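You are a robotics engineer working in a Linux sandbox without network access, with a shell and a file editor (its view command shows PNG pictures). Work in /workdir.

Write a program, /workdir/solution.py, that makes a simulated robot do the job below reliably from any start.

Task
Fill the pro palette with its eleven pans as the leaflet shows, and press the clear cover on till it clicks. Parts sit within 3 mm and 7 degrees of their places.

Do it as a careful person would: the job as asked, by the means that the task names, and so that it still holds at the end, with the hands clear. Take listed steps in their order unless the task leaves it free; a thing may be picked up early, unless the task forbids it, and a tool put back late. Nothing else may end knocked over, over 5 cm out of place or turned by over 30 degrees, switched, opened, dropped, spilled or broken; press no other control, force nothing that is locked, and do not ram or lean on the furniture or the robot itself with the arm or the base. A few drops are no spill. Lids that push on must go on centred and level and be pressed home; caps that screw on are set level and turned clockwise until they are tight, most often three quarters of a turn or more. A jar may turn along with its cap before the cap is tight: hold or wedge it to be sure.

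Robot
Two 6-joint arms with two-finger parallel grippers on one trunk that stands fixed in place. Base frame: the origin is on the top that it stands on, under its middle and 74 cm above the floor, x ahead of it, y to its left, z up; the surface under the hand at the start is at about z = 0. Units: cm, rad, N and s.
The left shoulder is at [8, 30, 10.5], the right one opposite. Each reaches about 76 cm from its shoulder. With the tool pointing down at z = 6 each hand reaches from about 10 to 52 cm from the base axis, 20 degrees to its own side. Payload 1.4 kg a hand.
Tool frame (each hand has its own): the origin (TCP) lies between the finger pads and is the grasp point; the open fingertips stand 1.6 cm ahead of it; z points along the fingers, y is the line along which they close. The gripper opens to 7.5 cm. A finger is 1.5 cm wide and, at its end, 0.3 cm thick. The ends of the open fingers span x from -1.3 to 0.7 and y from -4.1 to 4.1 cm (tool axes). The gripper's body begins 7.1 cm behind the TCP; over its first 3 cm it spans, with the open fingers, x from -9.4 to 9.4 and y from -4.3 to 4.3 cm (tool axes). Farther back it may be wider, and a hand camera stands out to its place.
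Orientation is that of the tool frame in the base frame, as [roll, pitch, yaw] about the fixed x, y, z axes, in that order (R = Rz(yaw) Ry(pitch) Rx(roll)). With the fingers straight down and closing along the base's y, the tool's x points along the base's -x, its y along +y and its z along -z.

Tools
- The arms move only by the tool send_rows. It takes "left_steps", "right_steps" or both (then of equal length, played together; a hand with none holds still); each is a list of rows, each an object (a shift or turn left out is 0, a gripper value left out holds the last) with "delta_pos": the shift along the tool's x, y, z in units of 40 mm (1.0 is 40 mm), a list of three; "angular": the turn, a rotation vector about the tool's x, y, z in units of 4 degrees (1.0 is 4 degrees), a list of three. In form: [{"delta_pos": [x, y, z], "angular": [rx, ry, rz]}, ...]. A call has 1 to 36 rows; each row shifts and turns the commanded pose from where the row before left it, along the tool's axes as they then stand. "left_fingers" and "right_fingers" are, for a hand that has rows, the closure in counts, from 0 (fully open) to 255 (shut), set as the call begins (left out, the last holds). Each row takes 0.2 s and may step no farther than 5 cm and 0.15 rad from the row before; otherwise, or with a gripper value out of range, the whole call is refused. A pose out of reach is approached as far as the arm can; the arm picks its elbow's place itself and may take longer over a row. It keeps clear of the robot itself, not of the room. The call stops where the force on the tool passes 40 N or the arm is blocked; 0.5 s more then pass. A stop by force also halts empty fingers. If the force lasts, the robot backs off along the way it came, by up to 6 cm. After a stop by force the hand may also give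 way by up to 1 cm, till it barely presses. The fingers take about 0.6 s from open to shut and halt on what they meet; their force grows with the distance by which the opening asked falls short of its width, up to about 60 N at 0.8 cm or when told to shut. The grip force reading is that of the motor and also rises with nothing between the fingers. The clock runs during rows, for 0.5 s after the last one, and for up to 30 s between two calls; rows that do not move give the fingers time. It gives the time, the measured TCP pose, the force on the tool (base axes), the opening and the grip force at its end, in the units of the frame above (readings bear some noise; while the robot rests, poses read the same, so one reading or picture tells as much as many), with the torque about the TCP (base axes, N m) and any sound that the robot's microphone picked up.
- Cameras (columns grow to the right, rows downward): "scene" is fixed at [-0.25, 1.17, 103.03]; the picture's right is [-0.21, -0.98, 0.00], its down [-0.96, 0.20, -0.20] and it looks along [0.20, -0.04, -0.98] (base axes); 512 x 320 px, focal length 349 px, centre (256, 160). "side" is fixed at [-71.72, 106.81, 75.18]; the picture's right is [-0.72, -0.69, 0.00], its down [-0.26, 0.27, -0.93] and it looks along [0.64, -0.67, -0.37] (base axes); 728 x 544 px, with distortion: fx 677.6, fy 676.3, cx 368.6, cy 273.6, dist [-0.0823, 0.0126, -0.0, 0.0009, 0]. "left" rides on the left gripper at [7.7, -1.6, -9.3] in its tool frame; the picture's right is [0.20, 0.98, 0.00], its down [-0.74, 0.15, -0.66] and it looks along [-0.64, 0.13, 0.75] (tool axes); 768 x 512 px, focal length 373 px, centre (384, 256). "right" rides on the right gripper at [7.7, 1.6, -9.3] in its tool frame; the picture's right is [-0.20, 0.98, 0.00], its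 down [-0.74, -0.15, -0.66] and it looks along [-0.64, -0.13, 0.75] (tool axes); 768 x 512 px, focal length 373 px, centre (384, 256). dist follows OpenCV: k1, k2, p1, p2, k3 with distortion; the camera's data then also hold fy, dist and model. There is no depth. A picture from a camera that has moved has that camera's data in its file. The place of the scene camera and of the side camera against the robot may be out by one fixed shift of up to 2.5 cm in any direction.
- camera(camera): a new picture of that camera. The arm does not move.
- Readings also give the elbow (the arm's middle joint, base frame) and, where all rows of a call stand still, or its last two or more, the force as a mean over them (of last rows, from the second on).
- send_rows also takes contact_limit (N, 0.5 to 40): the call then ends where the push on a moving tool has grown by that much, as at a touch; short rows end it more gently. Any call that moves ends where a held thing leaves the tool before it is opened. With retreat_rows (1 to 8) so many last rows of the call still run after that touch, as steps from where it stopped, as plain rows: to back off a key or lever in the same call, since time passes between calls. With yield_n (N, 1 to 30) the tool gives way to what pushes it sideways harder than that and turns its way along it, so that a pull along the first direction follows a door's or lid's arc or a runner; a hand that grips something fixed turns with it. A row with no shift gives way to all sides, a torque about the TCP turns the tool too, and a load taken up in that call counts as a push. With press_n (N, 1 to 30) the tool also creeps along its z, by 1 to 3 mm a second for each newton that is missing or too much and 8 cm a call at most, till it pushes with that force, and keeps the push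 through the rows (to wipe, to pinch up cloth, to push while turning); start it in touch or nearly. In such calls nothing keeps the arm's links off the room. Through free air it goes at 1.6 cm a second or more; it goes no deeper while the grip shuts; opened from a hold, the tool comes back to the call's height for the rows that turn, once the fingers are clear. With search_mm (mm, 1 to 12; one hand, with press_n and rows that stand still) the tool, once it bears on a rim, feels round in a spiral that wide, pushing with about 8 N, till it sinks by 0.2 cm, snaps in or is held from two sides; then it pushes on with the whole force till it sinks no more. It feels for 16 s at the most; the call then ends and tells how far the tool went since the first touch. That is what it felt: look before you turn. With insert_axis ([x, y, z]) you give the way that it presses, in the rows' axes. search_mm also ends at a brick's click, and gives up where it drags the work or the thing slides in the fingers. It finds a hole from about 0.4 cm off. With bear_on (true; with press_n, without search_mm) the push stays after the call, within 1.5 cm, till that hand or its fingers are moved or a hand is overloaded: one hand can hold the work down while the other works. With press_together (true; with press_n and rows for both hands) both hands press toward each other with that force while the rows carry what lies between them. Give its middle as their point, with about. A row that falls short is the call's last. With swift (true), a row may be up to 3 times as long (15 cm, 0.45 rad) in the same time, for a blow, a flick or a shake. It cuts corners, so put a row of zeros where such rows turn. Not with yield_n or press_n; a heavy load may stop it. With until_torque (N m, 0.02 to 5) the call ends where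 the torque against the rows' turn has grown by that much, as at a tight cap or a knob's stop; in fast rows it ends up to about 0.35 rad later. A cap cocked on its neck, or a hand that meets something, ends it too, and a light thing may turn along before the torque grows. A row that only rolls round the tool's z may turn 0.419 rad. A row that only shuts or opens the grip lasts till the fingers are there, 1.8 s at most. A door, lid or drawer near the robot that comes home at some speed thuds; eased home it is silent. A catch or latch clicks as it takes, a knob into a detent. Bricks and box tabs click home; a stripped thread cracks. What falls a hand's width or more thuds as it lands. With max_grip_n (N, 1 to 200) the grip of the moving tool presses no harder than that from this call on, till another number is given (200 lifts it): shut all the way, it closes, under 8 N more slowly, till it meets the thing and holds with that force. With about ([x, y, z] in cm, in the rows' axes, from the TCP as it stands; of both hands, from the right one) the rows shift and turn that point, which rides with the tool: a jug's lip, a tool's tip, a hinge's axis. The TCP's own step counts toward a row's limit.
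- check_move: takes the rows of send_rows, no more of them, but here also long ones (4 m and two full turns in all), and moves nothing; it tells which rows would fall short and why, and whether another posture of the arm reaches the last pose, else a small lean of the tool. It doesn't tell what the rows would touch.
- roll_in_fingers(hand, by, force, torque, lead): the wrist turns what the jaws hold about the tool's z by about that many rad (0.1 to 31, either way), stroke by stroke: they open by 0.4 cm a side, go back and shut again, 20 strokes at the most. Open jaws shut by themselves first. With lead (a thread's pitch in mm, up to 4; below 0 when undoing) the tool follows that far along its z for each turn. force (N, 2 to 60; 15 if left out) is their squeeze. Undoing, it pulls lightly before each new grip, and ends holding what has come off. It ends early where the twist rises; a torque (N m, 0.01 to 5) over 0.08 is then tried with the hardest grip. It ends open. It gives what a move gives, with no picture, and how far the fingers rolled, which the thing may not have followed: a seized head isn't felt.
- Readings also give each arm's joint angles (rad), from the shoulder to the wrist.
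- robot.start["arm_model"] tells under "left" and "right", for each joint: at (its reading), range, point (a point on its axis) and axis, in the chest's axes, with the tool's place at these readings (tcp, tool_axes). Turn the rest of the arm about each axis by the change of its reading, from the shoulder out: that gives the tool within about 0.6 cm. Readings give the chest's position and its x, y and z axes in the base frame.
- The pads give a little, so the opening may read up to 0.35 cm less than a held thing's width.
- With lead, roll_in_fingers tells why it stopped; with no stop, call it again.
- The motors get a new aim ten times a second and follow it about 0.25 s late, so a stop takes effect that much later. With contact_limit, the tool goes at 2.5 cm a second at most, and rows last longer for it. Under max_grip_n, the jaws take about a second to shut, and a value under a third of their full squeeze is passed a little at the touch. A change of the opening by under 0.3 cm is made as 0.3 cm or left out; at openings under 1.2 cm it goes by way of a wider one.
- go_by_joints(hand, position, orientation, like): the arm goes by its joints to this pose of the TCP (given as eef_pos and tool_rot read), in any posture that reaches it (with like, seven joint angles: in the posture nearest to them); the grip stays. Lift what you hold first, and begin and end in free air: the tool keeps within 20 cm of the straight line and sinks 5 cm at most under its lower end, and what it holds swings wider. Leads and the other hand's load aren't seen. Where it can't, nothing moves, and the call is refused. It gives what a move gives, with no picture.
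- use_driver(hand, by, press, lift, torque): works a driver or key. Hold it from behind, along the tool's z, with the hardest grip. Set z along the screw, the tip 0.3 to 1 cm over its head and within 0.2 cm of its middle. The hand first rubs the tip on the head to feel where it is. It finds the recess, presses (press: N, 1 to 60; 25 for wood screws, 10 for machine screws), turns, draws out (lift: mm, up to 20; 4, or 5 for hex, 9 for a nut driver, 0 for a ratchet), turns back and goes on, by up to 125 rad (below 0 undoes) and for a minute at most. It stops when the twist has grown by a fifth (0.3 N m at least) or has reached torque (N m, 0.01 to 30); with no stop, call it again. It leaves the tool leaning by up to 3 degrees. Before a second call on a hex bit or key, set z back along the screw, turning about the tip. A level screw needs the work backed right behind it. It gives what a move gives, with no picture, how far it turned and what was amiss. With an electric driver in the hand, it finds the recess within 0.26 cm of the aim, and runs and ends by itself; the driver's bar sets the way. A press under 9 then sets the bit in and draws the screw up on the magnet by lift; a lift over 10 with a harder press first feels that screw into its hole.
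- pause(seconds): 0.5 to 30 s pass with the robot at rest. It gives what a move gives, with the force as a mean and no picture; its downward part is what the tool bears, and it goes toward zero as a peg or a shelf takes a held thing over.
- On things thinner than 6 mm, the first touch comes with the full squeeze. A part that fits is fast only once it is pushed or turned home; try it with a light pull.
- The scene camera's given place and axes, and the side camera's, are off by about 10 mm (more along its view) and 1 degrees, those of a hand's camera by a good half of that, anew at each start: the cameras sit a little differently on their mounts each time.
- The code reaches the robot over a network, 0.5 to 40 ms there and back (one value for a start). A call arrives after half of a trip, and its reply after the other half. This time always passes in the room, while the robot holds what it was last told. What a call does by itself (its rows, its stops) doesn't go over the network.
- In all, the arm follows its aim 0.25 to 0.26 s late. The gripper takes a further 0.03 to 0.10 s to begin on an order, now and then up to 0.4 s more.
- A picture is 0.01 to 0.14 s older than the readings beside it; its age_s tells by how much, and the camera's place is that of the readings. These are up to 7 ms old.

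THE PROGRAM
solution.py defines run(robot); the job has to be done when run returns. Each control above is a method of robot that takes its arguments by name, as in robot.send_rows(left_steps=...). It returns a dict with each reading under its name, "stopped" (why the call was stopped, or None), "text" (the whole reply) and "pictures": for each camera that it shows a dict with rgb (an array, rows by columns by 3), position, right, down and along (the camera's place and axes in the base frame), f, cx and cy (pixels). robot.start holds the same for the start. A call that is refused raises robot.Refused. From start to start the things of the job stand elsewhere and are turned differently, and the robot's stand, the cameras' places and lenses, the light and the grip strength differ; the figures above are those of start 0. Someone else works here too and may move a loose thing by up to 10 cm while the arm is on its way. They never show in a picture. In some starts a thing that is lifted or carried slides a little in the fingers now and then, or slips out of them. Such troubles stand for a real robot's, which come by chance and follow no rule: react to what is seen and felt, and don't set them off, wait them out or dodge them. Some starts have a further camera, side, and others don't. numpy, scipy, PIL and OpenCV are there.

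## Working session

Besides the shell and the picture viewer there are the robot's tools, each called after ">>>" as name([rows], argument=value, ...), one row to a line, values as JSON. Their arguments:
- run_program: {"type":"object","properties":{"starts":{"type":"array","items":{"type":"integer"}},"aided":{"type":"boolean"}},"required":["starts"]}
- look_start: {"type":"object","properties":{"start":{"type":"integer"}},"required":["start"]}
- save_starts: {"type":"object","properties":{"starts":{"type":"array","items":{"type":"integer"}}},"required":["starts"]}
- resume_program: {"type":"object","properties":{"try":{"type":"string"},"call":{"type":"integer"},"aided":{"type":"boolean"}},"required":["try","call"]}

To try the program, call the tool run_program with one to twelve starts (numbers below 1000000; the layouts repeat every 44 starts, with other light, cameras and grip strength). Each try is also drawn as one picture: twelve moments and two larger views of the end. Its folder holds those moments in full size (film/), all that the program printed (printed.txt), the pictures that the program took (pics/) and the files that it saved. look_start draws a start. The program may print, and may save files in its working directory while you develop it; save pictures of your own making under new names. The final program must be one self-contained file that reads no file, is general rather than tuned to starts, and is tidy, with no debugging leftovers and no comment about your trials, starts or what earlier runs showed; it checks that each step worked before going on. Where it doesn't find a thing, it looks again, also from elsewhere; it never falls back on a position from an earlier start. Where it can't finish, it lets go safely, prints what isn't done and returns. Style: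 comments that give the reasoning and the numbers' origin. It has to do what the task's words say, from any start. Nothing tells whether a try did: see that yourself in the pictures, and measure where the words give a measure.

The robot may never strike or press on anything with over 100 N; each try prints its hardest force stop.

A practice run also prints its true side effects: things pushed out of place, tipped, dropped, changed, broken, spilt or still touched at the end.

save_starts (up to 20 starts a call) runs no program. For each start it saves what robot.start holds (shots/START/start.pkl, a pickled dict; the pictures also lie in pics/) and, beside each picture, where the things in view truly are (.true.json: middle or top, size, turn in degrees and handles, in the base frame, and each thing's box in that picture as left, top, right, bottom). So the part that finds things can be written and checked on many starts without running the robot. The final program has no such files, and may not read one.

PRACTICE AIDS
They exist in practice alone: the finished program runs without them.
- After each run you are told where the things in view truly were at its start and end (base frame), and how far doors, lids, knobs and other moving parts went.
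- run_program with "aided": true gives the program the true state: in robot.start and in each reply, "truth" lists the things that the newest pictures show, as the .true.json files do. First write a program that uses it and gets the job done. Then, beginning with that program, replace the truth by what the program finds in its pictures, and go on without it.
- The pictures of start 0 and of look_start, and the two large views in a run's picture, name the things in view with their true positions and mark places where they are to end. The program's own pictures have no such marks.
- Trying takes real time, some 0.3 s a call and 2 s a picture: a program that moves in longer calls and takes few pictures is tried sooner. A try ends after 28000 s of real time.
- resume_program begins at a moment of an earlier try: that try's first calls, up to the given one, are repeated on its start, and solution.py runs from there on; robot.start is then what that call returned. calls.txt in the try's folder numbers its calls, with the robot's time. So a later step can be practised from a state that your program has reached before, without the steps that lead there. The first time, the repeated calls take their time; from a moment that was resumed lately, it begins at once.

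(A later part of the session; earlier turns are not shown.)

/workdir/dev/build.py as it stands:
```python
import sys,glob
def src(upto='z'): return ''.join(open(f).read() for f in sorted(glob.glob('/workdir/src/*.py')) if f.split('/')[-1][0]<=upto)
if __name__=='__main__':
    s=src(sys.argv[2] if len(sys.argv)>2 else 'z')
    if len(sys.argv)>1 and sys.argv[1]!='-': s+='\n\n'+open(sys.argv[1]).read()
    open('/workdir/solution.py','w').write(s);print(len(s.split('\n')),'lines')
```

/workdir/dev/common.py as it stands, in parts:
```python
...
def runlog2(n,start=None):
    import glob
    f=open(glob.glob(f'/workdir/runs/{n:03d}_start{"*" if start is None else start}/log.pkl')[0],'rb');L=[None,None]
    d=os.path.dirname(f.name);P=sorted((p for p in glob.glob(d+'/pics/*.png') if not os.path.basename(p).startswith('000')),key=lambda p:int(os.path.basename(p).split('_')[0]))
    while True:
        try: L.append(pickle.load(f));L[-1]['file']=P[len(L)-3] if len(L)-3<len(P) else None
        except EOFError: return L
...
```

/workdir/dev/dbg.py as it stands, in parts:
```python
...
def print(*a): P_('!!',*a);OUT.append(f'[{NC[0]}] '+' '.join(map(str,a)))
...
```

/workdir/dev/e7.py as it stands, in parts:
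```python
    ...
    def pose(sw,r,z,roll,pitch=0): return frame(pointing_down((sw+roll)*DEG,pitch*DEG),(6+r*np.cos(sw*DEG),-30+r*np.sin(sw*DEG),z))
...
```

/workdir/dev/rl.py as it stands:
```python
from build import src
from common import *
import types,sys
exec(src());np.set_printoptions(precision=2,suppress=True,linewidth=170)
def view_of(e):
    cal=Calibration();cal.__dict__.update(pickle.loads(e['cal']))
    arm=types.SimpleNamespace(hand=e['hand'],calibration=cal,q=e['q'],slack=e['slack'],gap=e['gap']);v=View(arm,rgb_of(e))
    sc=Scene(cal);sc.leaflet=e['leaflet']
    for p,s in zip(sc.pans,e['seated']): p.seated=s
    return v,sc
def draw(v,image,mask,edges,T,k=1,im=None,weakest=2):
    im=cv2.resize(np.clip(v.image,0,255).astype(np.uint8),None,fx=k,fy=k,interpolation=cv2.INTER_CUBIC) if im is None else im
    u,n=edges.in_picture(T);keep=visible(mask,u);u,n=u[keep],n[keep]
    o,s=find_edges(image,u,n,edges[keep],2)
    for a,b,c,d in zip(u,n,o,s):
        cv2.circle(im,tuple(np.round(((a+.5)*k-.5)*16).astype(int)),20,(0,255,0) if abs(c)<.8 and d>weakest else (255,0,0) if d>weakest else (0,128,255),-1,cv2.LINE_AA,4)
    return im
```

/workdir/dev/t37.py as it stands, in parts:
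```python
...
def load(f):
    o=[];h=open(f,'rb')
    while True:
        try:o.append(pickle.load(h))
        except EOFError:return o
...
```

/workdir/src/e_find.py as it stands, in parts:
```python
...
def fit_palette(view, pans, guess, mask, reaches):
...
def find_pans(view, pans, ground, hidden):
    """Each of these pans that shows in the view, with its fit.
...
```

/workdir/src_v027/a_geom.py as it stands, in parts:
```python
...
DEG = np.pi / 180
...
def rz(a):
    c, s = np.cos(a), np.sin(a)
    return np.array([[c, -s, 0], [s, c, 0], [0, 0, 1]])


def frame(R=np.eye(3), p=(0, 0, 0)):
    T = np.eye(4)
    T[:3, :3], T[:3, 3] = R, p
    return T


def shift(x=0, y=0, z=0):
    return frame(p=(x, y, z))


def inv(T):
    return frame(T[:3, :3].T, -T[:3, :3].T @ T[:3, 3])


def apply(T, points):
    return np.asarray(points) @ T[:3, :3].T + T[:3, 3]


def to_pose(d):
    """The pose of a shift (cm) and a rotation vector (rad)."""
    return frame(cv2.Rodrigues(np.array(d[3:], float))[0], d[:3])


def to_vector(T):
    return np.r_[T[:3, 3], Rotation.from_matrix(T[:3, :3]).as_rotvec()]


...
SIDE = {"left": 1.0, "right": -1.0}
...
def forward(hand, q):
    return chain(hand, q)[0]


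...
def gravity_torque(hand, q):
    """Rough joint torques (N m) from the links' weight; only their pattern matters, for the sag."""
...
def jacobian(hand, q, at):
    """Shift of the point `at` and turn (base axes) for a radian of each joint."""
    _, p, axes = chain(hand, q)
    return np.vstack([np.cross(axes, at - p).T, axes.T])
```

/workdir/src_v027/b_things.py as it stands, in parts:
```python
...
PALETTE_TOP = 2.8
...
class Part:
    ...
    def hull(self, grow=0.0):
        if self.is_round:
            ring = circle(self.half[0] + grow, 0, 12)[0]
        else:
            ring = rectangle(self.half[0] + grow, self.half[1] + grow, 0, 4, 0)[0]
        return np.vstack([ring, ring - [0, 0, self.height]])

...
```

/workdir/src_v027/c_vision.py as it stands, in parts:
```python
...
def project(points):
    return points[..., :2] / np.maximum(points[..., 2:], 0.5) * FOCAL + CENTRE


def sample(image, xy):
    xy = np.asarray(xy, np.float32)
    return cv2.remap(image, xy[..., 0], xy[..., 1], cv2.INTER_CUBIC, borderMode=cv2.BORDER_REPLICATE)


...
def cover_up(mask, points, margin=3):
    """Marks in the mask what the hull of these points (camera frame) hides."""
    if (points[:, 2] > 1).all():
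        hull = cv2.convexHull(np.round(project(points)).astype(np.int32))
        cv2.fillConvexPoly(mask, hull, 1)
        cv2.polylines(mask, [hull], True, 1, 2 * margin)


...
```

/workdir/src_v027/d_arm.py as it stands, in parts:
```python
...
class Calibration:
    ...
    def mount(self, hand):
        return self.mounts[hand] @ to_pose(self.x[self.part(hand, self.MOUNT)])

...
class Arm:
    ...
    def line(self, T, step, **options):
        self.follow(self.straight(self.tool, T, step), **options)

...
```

```bash
cd /workdir/dev; cat > t44.py <<'EOF'
from rl import *
from scipy.optimize import least_squares
R=pickle.load(open('truecal.pkl','rb'))
G={}
for k,D in R.items():
  for h,d in D.items(): G.setdefault((k[1]%44,h),[]).extend(d)
def models(h):
    g=lambda q:gravity_torque(h,q)
    return {'off':(6,lambda x,q:forward(h,q+x[:6]),np.zeros(6)),
     'off+sag':(12,lambda x,q:forward(h,q+x[:6]+x[6:12]*g(q)),np.r_[np.zeros(6),np.ones(6)*2]),
     'off+tool':(9,lambda x,q:forward(h,q+x[:6])@shift(*x[6:9]),np.r_[np.zeros(6),np.ones(3)*.01]),
     'off+base':(9,lambda x,q:shift(*x[6:9])@forward(h,q+x[:6]),np.r_[np.zeros(6),np.ones(3)*.01]),
     'off+gain':(12,lambda x,q:forward(h,q+x[:6]+x[6:12]*(q-[0,.44,1.33,1.38,1.56,0])),np.r_[np.zeros(6),np.ones(6)*.5]),
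     'off+tool6':(12,lambda x,q:forward(h,q+x[:6])@to_pose(x[6:12]),np.r_[np.zeros(6),np.ones(3)*.01,np.ones(3)*.5]),
     'off+base6':(12,lambda x,q:to_pose(x[6:12])@forward(h,q+x[:6]),np.r_[np.zeros(6),np.ones(3)*.01,np.ones(3)*.5]),
     }
if __name__=='__main__':
 for (k,h),d in sorted(G.items()):
    if len(d)<9: continue
    o=[];X={}
    for name,(n,f,w) in models(h).items():
        r=least_squares(lambda x:np.r_[np.concatenate([to_vector(inv(T)@f(x,q))*[1,1,1,15,15,15] for i,q,T,E in d]),x*w],np.zeros(n));e=r.fun[:-n].reshape(-1,6)
        o.append('%.2f'%np.sqrt((e**2).sum(1).mean()));X[name]=r.x
    print(k,h[0],len(d),*o,(X['off']*1000).round(0),(X['off+gain']*1000).round(0)[6:],X['off+base'][6:].round(1),X['off+tool'][6:].round(1))
EOF
python t44.py
```

```text
0 r 15 0.31 0.25 0.27 0.10 0.19 0.27 0.09 [  5. -37.  37. -40.  -8.  42.] [ 21.  23.  -1.  -4. -30.   5.] [-0.9 -0.3 -0.2] [ 0.   0.1 -1.2]
1 r 14 0.16 0.13 0.15 0.12 0.13 0.15 0.10 [ -6. -13.  22. -18. -22.  17.] [ 8.  8. -4.  5. -6. -2.] [-0.4 -0.2 -0.2] [-0.  -0.  -0.3]
2 r 17 0.25 0.23 0.22 0.17 0.19 0.21 0.10 [-21.  15.   2.  12. -19. -21.] [ -9.  -5. -26.  -3.  26.  -3.] [ 0.6 -0.2 -0.2] [-0.1 -0.2  0.6]
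3 r 23 0.18 0.16 0.18 0.16 0.17 0.18 0.12 [-13.  -8.  15.  -7. -17.  32.] [ 1.  6. -5.  5. -4. -1.] [ 0.1 -0.2 -0.4] [ 0.  -0.   0.2]
4 l 12 0.48 0.40 0.44 0.17 0.36 0.44 0.17 [ 20. -25.  37. -58. -39.   2.] [ 25.  17. -12. -60. -35.  -6.] [-1.5  0.5 -0.2] [-0.2  0.1 -1.8]
4 r 46 0.21 0.19 0.20 0.19 0.20 0.20 0.15 [ -0.  -7.  16. -13.  -2.  18.] [  5.   5.   0.   1. -12.   2.] [-0.2 -0.1 -0.3] [-0.   0.  -0.3]
5 l 9 0.27 0.24 0.26 0.20 0.23 0.25 0.16 [ 23.  -3.  15. -27.  41.  48.] [  3.  13.   6.  -0. -53.  -2.] [-0.7 -0.   0.2] [ 0.1 -0.  -0.1]
5 r 14 0.24 0.21 0.20 0.14 0.20 0.19 0.11 [ 24. -42.  54. -69.  -9. -65.] [ 11.  15.  -7. -23. -31.  -3.] [-1.2  0.1 -0. ] [-0.2 -0.1 -1.2]
6 r 10 0.46 0.34 0.42 0.17 0.44 0.42 0.10 [-42.  -2.  19.  13. -47.  18.] [  -5.  -30.  -24.  -45. -117.    0.] [ 0.8 -0.9 -0.4] [-0.1 -0.3  0.1]
7 r 15 0.18 0.16 0.17 0.14 0.15 0.17 0.09 [  5.   8.   1.   2.   6. -31.] [-15.  -6.  -2.   4.   2.  -2.] [ 0.4  0.1 -0.3] [-0.1 -0.   0.3]
8 r 19 0.23 0.23 0.22 0.20 0.21 0.22 0.12 [ -5. -21.  26. -25. -32. -16.] [ 14. -12.  -9.  -6.   9.   4.] [-0.4 -0.1 -0.2] [ 0.1  0.  -0.3]
10 l 12 0.19 0.17 0.17 0.18 0.16 0.16 0.16 [-5.  4.  6.  8.  3. -5.] [ -8.   6.  -1. -20.  43.  -1.] [0.1 0.1 0.6] [ 0.1 -0.1 -0.3]
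10 r 12 0.22 0.19 0.20 0.14 0.18 0.20 0.12 [-3. 15. -2. 10. 26. 10.] [-16. -14.  -4.  13.  -2.  -1.] [ 0.6 -0.  -0.4] [0.  0.1 0.6]
11 r 16 0.17 0.15 0.17 0.13 0.14 0.16 0.12 [  3. -24.  25. -25.  -9.  -6.] [15. 17.  1. -0. -7.  2.] [-0.5 -0.2 -0.2] [ 0.   0.  -0.3]
12 r 17 0.50 0.42 0.48 0.13 0.35 0.47 0.11 [ 17. -73.  62. -76. -22.  40.] [ 48.  66.   8.  20. -27.   6.] [-2.  -0.  -0.1] [ 0.2  0.  -0.8]
13 r 21 0.20 0.17 0.19 0.14 0.17 0.19 0.12 [  3. -17.  19. -19.   4.  51.] [  9.  16.  -2. -12. -21.  -2.] [-0.5 -0.2 -0.3] [ 0.1  0.1 -0.3]
14 r 18 0.28 0.25 0.26 0.17 0.23 0.26 0.13 [-10.  14.  -2.  11.  -1. -10.] [-14. -12.   5.  13.  -8.  -2.] [ 0.6 -0.1 -0.3] [ 0.  -0.2  0.6]
15 r 17 0.21 0.19 0.18 0.13 0.16 0.18 0.10 [-10.  14.  -2.   6. -22. -55.] [-17. -23.  -9.   9.  -9.  -2.] [ 0.6 -0.1 -0.2] [-0.1 -0.1  0.5]
16 r 17 0.29 0.26 0.27 0.22 0.25 0.26 0.11 [ -6.  34. -12.  23.  24. -24.] [-21. -28. -11.   0.   7.   1.] [ 0.9  0.2 -0.4] [0.2 0.1 0.9]
17 r 42 0.23 0.22 0.22 0.18 0.22 0.22 0.13 [ 25. -19.  20. -25.  45.  56.] [ 9. 11. -3. -8. -2.  1.] [-0.6  0.2 -0.2] [ 0.   0.1 -0.5]
18 r 20 0.19 0.16 0.19 0.17 0.17 0.18 0.11 [-18. -15.  21. -16. -40.  -9.] [  6.   1. -11. -10.  15.  -0.] [-0.1 -0.2 -0.2] [-0.   0.  -0.2]
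19 l 9 0.68 0.53 0.51 0.20 0.56 0.49 0.10 [-58.  25.   4.  84.   0. -16.] [-22.  -6.  -2. 222.  57.  10.] [ 2.3  0.3 -0.4] [ 0.3 -1.1  0.8]
19 r 33 0.29 0.23 0.29 0.15 0.23 0.28 0.12 [ 35. -37.  43. -60.  25.  32.] [ 13.  43.   8.   5. -20.  -2.] [-1.3  0.1  0. ] [ 0.  -0.  -0.5]
20 r 17 0.29 0.25 0.28 0.12 0.20 0.27 0.11 [  7. -39.  37. -42.   1.  36.] [ 29.  27.  -2.   7. -20.   4.] [-1.  -0.2 -0.3] [ 0.1  0.  -0.4]
21 r 19 0.36 0.29 0.33 0.15 0.27 0.32 0.14 [ 27. -51.  44. -55.  -2. -47.] [ 31.  40.  -3. -22.  -8.  -1.] [-1.4  0.1  0.1] [-0.  0. -1.]
22 r 17 0.17 0.15 0.15 0.14 0.13 0.15 0.12 [  3.   8.   3.   1.   8. -55.] [-20. -10.  -0.   4.  14.   0.] [ 0.4  0.2 -0.3] [0.1 0.1 0.6]
23 r 22 0.54 0.45 0.50 0.12 0.40 0.49 0.12 [ 36. -70.  64. -84.  -2.   6.] [ 43.  54.  -2. -18. -51.  -4.] [-2.1  0.4  0. ] [-0.1  0.1 -1.9]
24 r 16 0.37 0.32 0.34 0.12 0.24 0.33 0.11 [-16.  38. -21.  29. -15. -81.] [-38. -24.   5.  17.  12.  -5.] [ 1.2  0.2 -0.4] [-0.  -0.   1.2]
25 r 25 0.33 0.29 0.30 0.17 0.24 0.30 0.13 [  0.  25. -12.  21.  17. -47.] [-22. -37. -12.   5.  15.  -6.] [ 0.8  0.2 -0.4] [-0.1  0.1  0.5]
26 l 39 0.20 0.12 0.17 0.13 0.14 0.16 0.08 [ -4.  16.  -3.   9.   7. -23.] [ -9.  -0.  -2. -46.  14.  -3.] [ 0.2 -0.2  1.7] [-0.   0.1  0.9]
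27 l 18 0.47 0.39 0.42 0.13 0.33 0.42 0.13 [ 26. -54.  49. -61.  -3.  59.] [ 34.  58.  13.  -7. -27.  10.] [-1.6  0.2 -0.2] [ 0.4 -0.1 -0.8]
28 r 44 0.22 0.20 0.21 0.16 0.21 0.21 0.12 [-16.   3.   6.   5. -10.  39.] [  1.  -7. -14.  -4.  10.   1.] [ 0.2 -0.4 -0.4] [ 0.  -0.1  0.4]
29 r 36 0.25 0.22 0.23 0.15 0.19 0.23 0.12 [  6.  17.  -6.   9.  17. -38.] [-18. -14.   0.  15.  17.  -4.] [ 0.5  0.3 -0.3] [-0.   0.   0.6]
30 l 20 0.82 0.73 0.70 0.24 0.71 0.70 0.21 [-56.  46.  -7.  91.  44. -73.] [-54. -11.  19.  -2. -36.   1.] [ 2.4 -0.5 -0.1] [ 0.4 -0.3 -0.4]
30 r 33 0.16 0.14 0.15 0.15 0.16 0.15 0.12 [ 15.  -5.  12. -17.  20.   1.] [ -0.  -2.  -5. -11.  -0.  -1.] [-0.3  0.1 -0.4] [ 0.1  0.  -0.2]
31 r 43 0.46 0.41 0.41 0.17 0.37 0.41 0.12 [ -28.   40.  -19.   33.  -35. -107.] [-29. -33.  -3.  19.  18.  -6.] [ 1.3 -0.2 -0.4] [-0.2 -0.2  1.1]
32 l 11 0.24 0.17 0.22 0.21 0.19 0.21 0.11 [-4.  6. 15. -3. -0. 25.] [  2.   9.  -7.  12. -26.  -0.] [-0.2  0.2 -0.5] [0.1 0.1 0.1]
32 r 10 0.35 0.33 0.32 0.20 0.34 0.32 0.11 [-29.  18.   3.  29. -15.  -3.] [ -4.  -3.   1.  28. -25.  -1.] [ 1.  -0.3 -0.6] [0.2 0.1 0.5]
33 l 15 0.33 0.30 0.30 0.23 0.29 0.30 0.15 [-21.  14.   9.  21.  -9. -32.] [-11.   0.   7.  15.  23.   1.] [ 0.8  0.1 -0.3] [ 0.  -0.2  0.9]
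33 r 39 0.30 0.27 0.26 0.17 0.18 0.26 0.14 [  8.  27. -14.  17.  48. -58.] [-39. -19.   1.   7.  17.   5.] [ 0.8  0.6 -0.2] [0.2 0.1 0.8]
34 r 16 0.19 0.17 0.18 0.16 0.17 0.18 0.15 [  1.   9.   2.   6.  26. -18.] [  3.  -8.  -2.   4. -14.  -0.] [ 0.4 -0.1 -0.2] [ 0.  -0.  -0.1]
35 l 9 0.24 0.21 0.19 0.22 0.20 0.19 0.13 [ 11.   5.  13. -17.  24. -15.] [  4.  -1.  -2. -19. -81.  -3.] [-0.4 -0.2 -0.5] [-0.1  0.  -1.8]
35 r 16 0.37 0.30 0.34 0.13 0.25 0.33 0.09 [ 48. -38.  40. -58.  55.  59.] [24. 47. 10. 41. -4.  3.] [-1.4 -0.  -0.1] [ 0.1  0.2 -0.7]
36 r 19 0.19 0.17 0.19 0.16 0.17 0.18 0.14 [-7. 13. -2.  9. 15. 66.] [-10. -15.  -5.  -0.  11.  -2.] [ 0.4 -0.1 -0.3] [0.  0.  0.4]
39 l 15 0.43 0.34 0.36 0.18 0.35 0.33 0.16 [ 18. -14.  27. -41. -13.  10.] [ 12.  14.  -8. -39. -40.  -2.] [-1.4  0.2 -0.1] [-0.   0.1 -1.4]
42 r 21 0.36 0.29 0.33 0.13 0.28 0.33 0.12 [ 32. -39.  43. -58.  16.   2.] [ 23.  30.  -1. -33.  -5.  -6.] [-1.3  0.2 -0.1] [-0.3 -0.  -1. ]
43 r 20 0.22 0.19 0.21 0.20 0.20 0.19 0.11 [  2. -11.  18. -17.  -2.   7.] [ 7. 11. -6.  2. 10.  2.] [-0.2 -0.1 -0.3] [ 0.1  0.1 -0.1]
```

```bash
cd /workdir/dev; cat > t45.py <<'EOF'
from t44 import *
X=[];H=[]
for (k,h),d in sorted(G.items()):
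    if len(d)<9: continue
    g=lambda q:gravity_torque(h,q)
    f=lambda x,q:shift(*x[6:9])@forward(h,q+x[:6]+x[9:15]*g(q));w=np.r_[np.ones(6)*.5,np.ones(3)*.02,np.ones(6)*15]
    r=least_squares(lambda x:np.r_[np.concatenate([to_vector(inv(T)@f(x,q))*[1,1,1,15,15,15] for i,q,T,E in d]),x*w],np.zeros(15));e=r.fun[:-15].reshape(-1,6)
    x=r.x;q0=np.array([.009,.44,1.328,1.384,1.56,.016])
    print(k,h[0],len(d),'%.2f'%np.sqrt((e**2).sum(1).mean()),(x[:6]*1000).round(0),x[6:9].round(1),(x[9:]*1000).round(1)[1:5],'at start',(f(x,q0)-forward(h,q0))[:3,3].round(1))
    X.append(np.r_[x[:6],x[6:9]*[1,SIDE[h],1],x[9:],(f(x,q0)-forward(h,q0))[:3,3]*[1,SIDE[h],1]]);H.append(h)
X=np.array(X);np.set_printoptions(precision=3);print(X.mean(0));print(X.std(0));print(np.corrcoef(X[:,:9].T).round(2))
A=np.c_[X[:,:6],np.ones(len(X))];c=np.linalg.lstsq(A,X[:,6:9],rcond=None)[0];print(c.T,(X[:,6:9]-A@c).std(0))
print(jacobian('left',q0,forward('left',q0)[:3,3])[:3])
u,s,vt=np.linalg.svd(X[:,:6]-X[:,:6].mean(0));print(s/np.sqrt(len(X)));print(vt)
EOF
python t45.py
```

```text
0 r 15 0.08 [  0.  -6.  -8. -40.  -8.  37.] [-0.9 -0.3 -0. ] [0.2 2.4 6.3 1.2] at start [-0.   0.  -0.1]
1 r 14 0.11 [ -7.  -3. -12. -12. -23.  16.] [-0.3 -0.2 -0.1] [0.4 2.6 1.8 0. ] at start [-0.1 -0.  -0.2]
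2 r 17 0.14 [ -0. -22. -16.  15. -18.  -1.] [ 0.7 -0.2 -0.1] [ 3.5  6.4  3.1 -0.5] at start [-0.   0.1 -0.6]
3 r 23 0.15 [ -4. -19. -10.   0. -16.  42.] [ 0.1 -0.2 -0.2] [1.8 3.6 6.3 0.8] at start [-0.1  0.1 -0.3]
4 l 12 0.17 [-10.   7.  -9. -46. -40. -27.] [-1.5  0.5 -0.1] [ 0.1 -0.6  2.9  2.8] at start [-0.1  0.3 -0.3]
4 r 46 0.18 [ -1.  -3.  -8. -12.  -2.  18.] [-0.2 -0.1 -0.1] [0.2 3.  6.7 2.3] at start [-0.1 -0.  -0.2]
5 l 9 0.17 [  4.   1. -29. -29.  40.  29.] [-0.8 -0.   0.1] [0.6 6.4 2.3 1.5] at start [-0.2  0.4 -0.3]
5 r 14 0.13 [ -2. -22.   1. -67. -10. -92.] [-1.1  0.2  0.1] [0.9 4.5 6.1 1.4] at start [-0.1 -0.1 -0.3]
6 r 10 0.15 [  1.  -2. -30.  23. -48.  64.] [ 0.8 -0.9 -0.2] [-0.5  7.8  3.4 -0. ] at start [-0.1  0.2 -0.1]
7 r 15 0.13 [  6. -13.  -2.  12.   6. -30.] [ 0.4  0.1 -0.2] [ 1.1  1.9  4.9 -0. ] at start [-0.   0.1 -0.2]
8 r 19 0.18 [ -4.   6. -21. -24. -32. -16.] [-0.5 -0.2 -0.1] [-1.8  5.2  3.8 -1.5] at start [-0.   0.1  0. ]
10 l 12 0.16 [ -1. -15.  20. -17.   3.  -1.] [ 0.2 -0.   0.5] [ 1.3  3.1  2.4 -0.1] at start [-0.2  0.1 -0.2]
10 r 12 0.12 [ 10. -11. -12.  21.  27.  23.] [ 0.7  0.  -0.3] [1.1 3.9 4.1 0.4] at start [-0.   0.  -0.3]
11 r 16 0.12 [  2.  -9.  -6. -23.  -9.  -8.] [-0.5 -0.1 -0.1] [ 0.6  2.1  3.9 -0. ] at start [-0.   0.  -0.2]
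12 r 17 0.12 [ -8. -13. -18. -85. -23.  16.] [-2.  -0.   0.1] [1.3 4.1 4.2 0.7] at start [ 0.   0.2 -0.2]
13 r 21 0.13 [  2.  -6. -10. -13.   4.  50.] [-0.4 -0.1 -0.2] [0.7 1.7 6.7 0.6] at start [-0.1  0.1 -0.2]
14 r 18 0.17 [ 3. -3. -5. 16. -1.  4.] [ 0.6 -0.1 -0.1] [0.1 2.9 5.6 0.4] at start [-0.   0.  -0.2]
15 r 17 0.13 [  0. -12.  -9.  12. -21. -43.] [ 0.7 -0.  -0.1] [0.7 4.8 3.6 0.6] at start [ 0.   0.1 -0.2]
16 r 17 0.21 [ 10.  -0. -15.  31.  24.  -8.] [ 1.   0.2 -0.2] [ 0.6  5.2  4.7 -0.7] at start [-0.1  0.1 -0.5]
17 r 42 0.17 [ 11.  -5. -10. -27.  45.  42.] [-0.6  0.2  0. ] [0.4 3.  8.8 0.2] at start [-0.  -0.  -0.2]
18 r 20 0.15 [-12. -16.  -8. -17. -40.  -2.] [-0.1 -0.2  0. ] [ 1.   4.9  3.2 -3.9] at start [-0.1  0.1 -0.2]
19 l 9 0.17 [ -2. -11.  63.  95.  -1.  37.] [ 2.3  0.2 -0.4] [ 1.6 -8.6  1.3 -0.1] at start [-0.4  0.1 -0.3]
19 r 33 0.13 [  8. -17. -12. -64.  24.   5.] [-1.2  0.1  0.2] [1.9 5.  9.8 1.2] at start [-0.   0.  -0.3]
20 r 17 0.12 [  1.  -5. -19. -37.   0.  30.] [-1.  -0.2 -0.2] [0.2 2.8 4.3 0.5] at start [-0.  -0.  -0.2]
21 r 19 0.12 [  4. -15.  -8. -70.  -4. -70.] [-1.3  0.1  0.3] [1.4 4.4 9.3 0.8] at start [ 0.   0.  -0.2]
22 r 17 0.13 [  6.  -9.  10.  11.   9. -52.] [ 0.4  0.2 -0.3] [ 0.1  0.1  3.  -0.7] at start [-0.1  0.  -0.2]
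23 r 22 0.11 [ -6. -13.  -4. -91.  -3. -36.] [-2.   0.4  0.1] [0.9 2.4 5.6 1.8] at start [-0.   0.2 -0.2]
24 r 16 0.12 [ -7. -13.  14.  48. -15. -71.] [ 1.3  0.2 -0.4] [ 0.9 -1.2  3.9  0.3] at start [-0.1 -0.1 -0.1]
25 r 25 0.16 [  9.  -8. -38.  34.  19. -39.] [ 0.8  0.2 -0.2] [ 0.5  8.5  4.3 -1. ] at start [-0.1 -0.  -0.1]
26 l 39 0.09 [ -2.  -6. 101. -29.   8. -21.] [ 0.3 -0.1  1. ] [ 1.  -8.9 -1.8 -2.7] at start [-0.2  0.2 -0.3]
27 l 18 0.12 [  3. -11.  -9. -62.  -5.  36.] [-1.6  0.2 -0. ] [1.4 1.4 8.1 0.5] at start [-0.  -0.2 -0.2]
28 r 44 0.15 [  0. -10. -24.  15. -10.  56.] [ 0.3 -0.4 -0.3] [ 1.4  4.7  5.9 -0. ] at start [-0.1  0.1 -0.3]
29 r 36 0.14 [  4.  -8.  -4.  21.  17. -40.] [ 0.5  0.3 -0.2] [ 0.4  2.   7.1 -0.7] at start [-0.1 -0.  -0.1]
30 l 20 0.22 [ -3.   5. -11. 104.  38. -24.] [ 2.5 -0.7 -0.1] [0.9 7.6 3.5 6.7] at start [-0.6  0.2 -0.4]
30 r 33 0.13 [  6.  -6. -22. -13.  21.  -8.] [-0.2  0.1 -0.1] [ 0.5  5.5  9.4 -1.5] at start [-0.1 -0.  -0.3]
31 r 43 0.16 [ -3.  -0. -12.  48. -34. -81.] [ 1.3 -0.2 -0.3] [0.  3.7 8.  0.8] at start [-0.  -0.1 -0.2]
32 l 11 0.19 [ -5.  -7. -44.   8.  -1.  25.] [-0.1  0.1 -0.3] [1.6 8.1 4.6 1.7] at start [-0.2  0.1 -0.5]
32 r 10 0.20 [ -3.   2. -24.  44. -15.  23.] [ 1.  -0.2 -0.4] [0.6 4.6 4.6 1.5] at start [-0.1  0.  -0.4]
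33 l 15 0.22 [ -4.  -4.  58.  32.  -8. -16.] [ 0.8 -0.  -0.4] [ 0.5 -8.2  4.9  1.6] at start [-0.3  0.1 -0.5]
33 r 39 0.16 [ 13. -18.  27.  24.  49. -54.] [ 0.9  0.6 -0.2] [ 1.1 -1.4  4.9 -1.8] at start [-0.1 -0.  -0.2]
34 r 16 0.16 [11.  3. -4. 11. 26. -8.] [ 0.4 -0.1 -0.2] [-0.1  1.6  2.9  4.2] at start [ 0.  -0.2 -0.2]
35 l 9 0.21 [  2.   6.  -8.  -1.  24. -25.] [-0.4 -0.2 -0.4] [0.  0.6 1.8 2.2] at start [-0.2  0.3 -0.5]
35 r 16 0.12 [ 21.  -8. -12. -56.  52.  32.] [-1.4  0.  -0. ] [ 1.1  1.9  3.7 -1.3] at start [ 0.   0.  -0.3]
36 r 19 0.15 [  2.  -2. -14.  13.  15.  75.] [ 0.4 -0.1 -0.1] [ 0.4  4.1  7.7 -1.1] at start [-0.   0.  -0.2]
39 l 15 0.16 [ -9.  13. -39. -44. -13. -16.] [-1.4  0.2  0.2] [0.  6.7 9.  3.9] at start [-0.2  0.4 -0.3]
42 r 21 0.12 [  5.  -9.   1. -62.  15. -25.] [-1.2  0.2  0.1] [0.6 1.9 8.1 1.1] at start [-0.  -0.  -0.3]
43 r 20 0.18 [  1. -12. -29. -16.  -2.   5.] [-0.2 -0.1 -0.1] [ 1.7  7.3  6.3 -1. ] at start [-0.1  0.  -0.4]
[ 0.001 -0.007 -0.006 -0.007  0.001 -0.003 -0.053  0.016 -0.083 -0.     0.001  0.003  0.005  0.     0.    -0.088  0.017 -0.267]
[0.006 0.008 0.025 0.042 0.023 0.038 1.016 0.266 0.25  0.    0.001 0.004 0.002 0.002 0.    0.115 0.13  0.126]
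[[ 1.   -0.12 -0.04  0.02  0.77  0.09  0.05 -0.3  -0.06]
 [-0.12  1.   -0.21  0.19  0.01  0.14  0.06  0.22 -0.16]
 [-0.04 -0.21  1.    0.16  0.09 -0.21  0.28 -0.25  0.3 ]
 [ 0.02  0.19  0.16  1.    0.07 -0.    0.97 -0.05 -0.6 ]
 [ 0.77  0.01  0.09  0.07  1.    0.04  0.06 -0.67  0.07]
 [ 0.09  0.14 -0.21 -0.    0.04  1.   -0.07  0.53 -0.09]
 [ 0.05  0.06  0.28  0.97  0.06 -0.07  1.   -0.1  -0.44]
 [-0.3   0.22 -0.25 -0.05 -0.67  0.53 -0.1   1.   -0.14]
 [-0.06 -0.16  0.3  -0.6   0.07 -0.09 -0.44 -0.14  1.  ]]
[[ 10.555 -11.351   4.562  23.545  -2.568  -0.977   0.044]
 [ 22.38    8.255   0.43   -0.25  -12.638   3.522   0.079]
 [ -7.714   0.502   3.792  -3.986   2.44   -0.017  -0.079]] [0.167 0.085 0.17 ]
[[ -0.554   0.988 -22.897 -23.98    0.147   0.031]
 [-33.793  -0.009   0.206   0.216  16.628  -4.4  ]
 [ -0.    -31.796 -20.551   4.649  -0.25    0.047]]
[0.042 0.039 0.025 0.023 0.007 0.004]
[[-0.005 -0.028 -0.161 -0.979 -0.055  0.107]
 [-0.018 -0.038  0.202 -0.136 -0.037 -0.968]
 [ 0.134 -0.055  0.69  -0.136  0.682  0.137]
 [ 0.169  0.052 -0.671  0.049  0.695 -0.179]
 [ 0.187 -0.978 -0.071  0.043 -0.04   0.016]
 [ 0.958  0.189  0.039 -0.006 -0.211 -0.008]]
```

```bash
cd /workdir/dev; cat > t46.py <<'EOF'
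from rl import *
import glob
for s in (30,19,23,12):
    try: S=load(s)
    except Exception as e: print(s,e);continue
    for h in SIDE:
        q=np.array(S[h+'_joint angles'])[[0,1,3,4,5,6]];print(s,h,forward(h,q)[:3,3]-S[h+'_eef_pos'],S[h+'_eef_pos'],np.array(S['arm_model'][h]['joints'][0]['point'] if 'joints' in S['arm_model'][h] else 0))
L=runlog2(28,162);Pt=frame(rz(0),(21.57,-15.5,PALETTE_TOP))
e=L[90];v,sc=view_of(e);fit=fit_palette(v,sc.pans,inv(v.camera)@v.calibration.palette,v.mask,(7,4,2,2));C=Pt@inv(fit.pose)
# top view of the table
xs,ys=np.meshgrid(np.arange(-4,20,.04),np.arange(34,-36,-.04),indexing='xy')
P=apply(inv(C),np.c_[xs.ravel(),ys.ravel(),np.full(xs.size,.3)]);u=project(P).reshape(*xs.shape,2)
im=np.clip(sample(v.image,u),0,255).astype(np.uint8).copy()
for x in range(-4,20,2): cv2.line(im,(int((x+4)*25),0),(int((x+4)*25),im.shape[0]),(255,0,0) if x==6 else (0,0,255),1)
for y in range(-36,34,2): cv2.line(im,(0,int((34-y)*25)),(im.shape[1],int((34-y)*25)),(255,0,0) if abs(y) in(20,0) else (0,0,255),1)
cv2.imwrite('a.png',np.hstack([im[:875],im[875:1750]])[:,:,::-1])
EOF
python t46.py
```

```text
30 left [-0.01  0.01 -0.03] [39.8, 29.41, 10.71] 0
30 right [-0.06  0.02 -0.02] [39.83, -29.46, 12.18] 0
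19 left [-0.03  0.01 -0.01] [39.82, 29.39, 10.51] 0
19 right [-0.01 -0.02 -0.  ] [39.78, -29.54, 12.27] 0
23 left [-0.03  0.03 -0.03] [39.75, 29.41, 11.98] 0
23 right [-0.01  0.03 -0.02] [39.9, -29.52, 12.63] 0
12 left [ 0.01 -0.02  0.01] [39.83, 29.48, 12.48] 0
12 right [ 0.01 -0.   -0.02] [39.88, -29.39, 12.7] 0
```

View /workdir/dev/a.png

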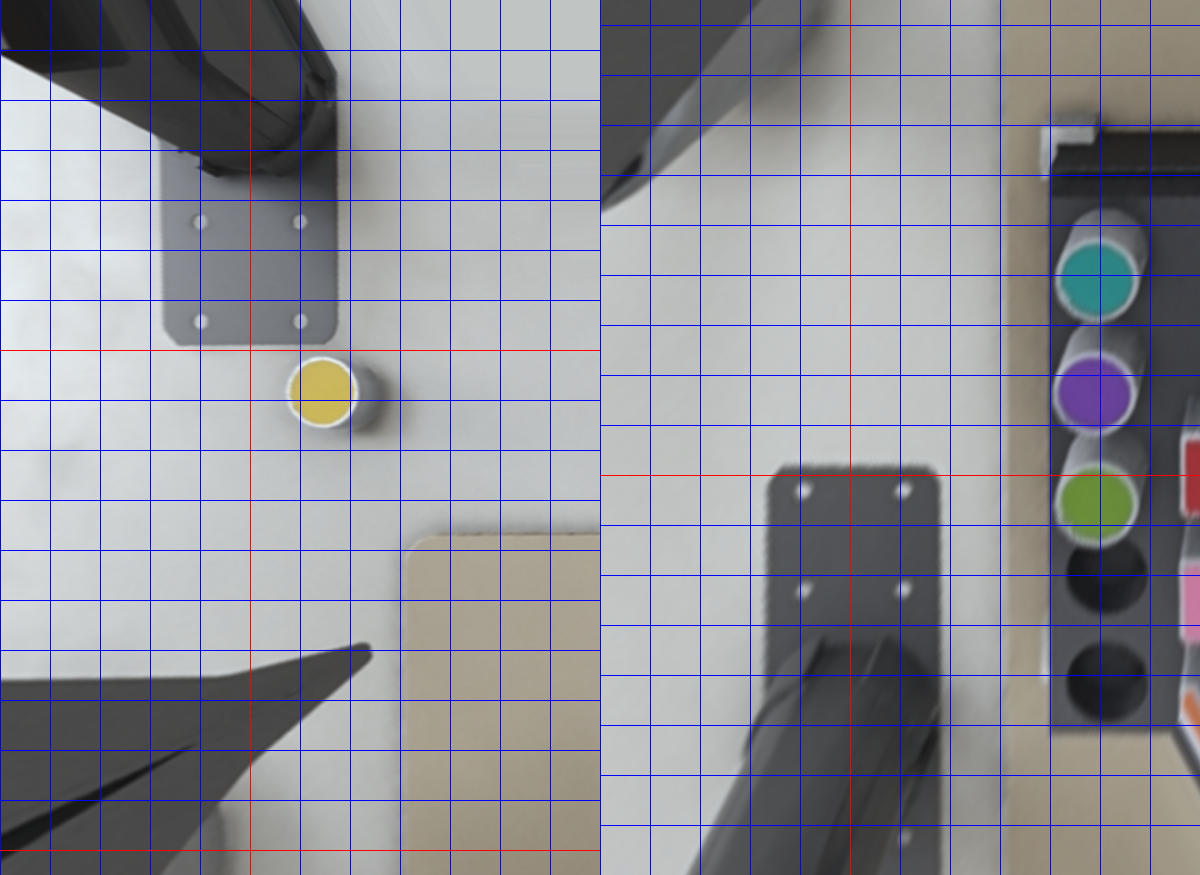

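```bash
cd /workdir/dev; cat > t47.py <<'EOF'
# collect palette fits and pan fits (camera frame) from logged runs, for replaying the filter
from rl import *
import glob
def data(run,start):
    L=runlog2(run,start);tp=[e['truth']['pro palette'] for e in L[2:] if 'pro palette' in e['truth']][0]
    Pt=frame(rz((tp['yaw']+90)*DEG),(tp['centre'][0]-.03,tp['centre'][1],PALETTE_TOP));out=[];mounts=None
    for i in range(2,min(len(L),110)):
        e=L[i];v,sc=view_of(e);cal=v.calibration;mounts=cal.mounts;fit=None;pans=[]
        if cal.palette_guess is not None:
            mask=v.mask.copy()
            if e['held'] and e['held']!='cover': cover_up(mask,apply(inv(cal.mount(v.hand))@e['hold'],[p for p in sc.pans if p.name==e['held']][0].hull(.15)))
            fit=fit_palette(v,sc.pans,inv(v.camera)@cal.palette,mask,(7,4,2,2))
            if fit.match<.7 or fit.seen<80: fit=None
            if not e['held']:
              for p in sc.pans:
                t=e['truth'].get(p.name)
                if p.seated or not t or t['tilt']>1: continue
                top=np.array(t['centre'])+[0,0,.7];g=inv(v.camera)@frame(rz((t['yaw']+90)*DEG),top)
                if 5<g[2,3] and np.linalg.norm(g[:3,3])<22 and i>10:
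                    f=find_pans(v,[p],sc.ground,sc.hidden).get(p)
                    if f is not None and f.match>.9 and np.linalg.norm((f.pose-g)[:3,3])<4: pans.append((f.pose[:3,3],top))
        out.append(dict(i=i,hand=v.hand,q=v.q,slack=v.slack,fit=fit and dict(pose=fit.pose,information=fit.information,match=fit.match,seen=fit.seen),pans=pans,held=e['held'],cam=v.camera))
    return dict(P=Pt,mounts=mounts,looks=out)
if __name__=='__main__':
  from multiprocessing import Pool
  S=[(int(d.split('/')[-1][:3]),int(d.split('start')[1])) for r in sys.argv[1:] for d in sorted(glob.glob(f'/workdir/runs/{int(r):03d}_start*'))]
  with Pool(2) as p: R=p.starmap(data,S)
  pickle.dump(dict(zip(S,R)),open('replay.pkl','wb'))
EOF
cat build.py; time python t47.py 25 26 27 28
```

```text
import sys,glob
def src(upto='z'): return ''.join(open(f).read() for f in sorted(glob.glob('/workdir/src/*.py')) if f.split('/')[-1][0]<=upto)
if __name__=='__main__':
    s=src(sys.argv[2] if len(sys.argv)>2 else 'z')
    if len(sys.argv)>1 and sys.argv[1]!='-': s+='\n\n'+open(sys.argv[1]).read()
    open('/workdir/solution.py','w').write(s);print(len(s.split('\n')),'lines')
real	3m13.635s
user	6m3.800s
sys	0m15.509s
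```

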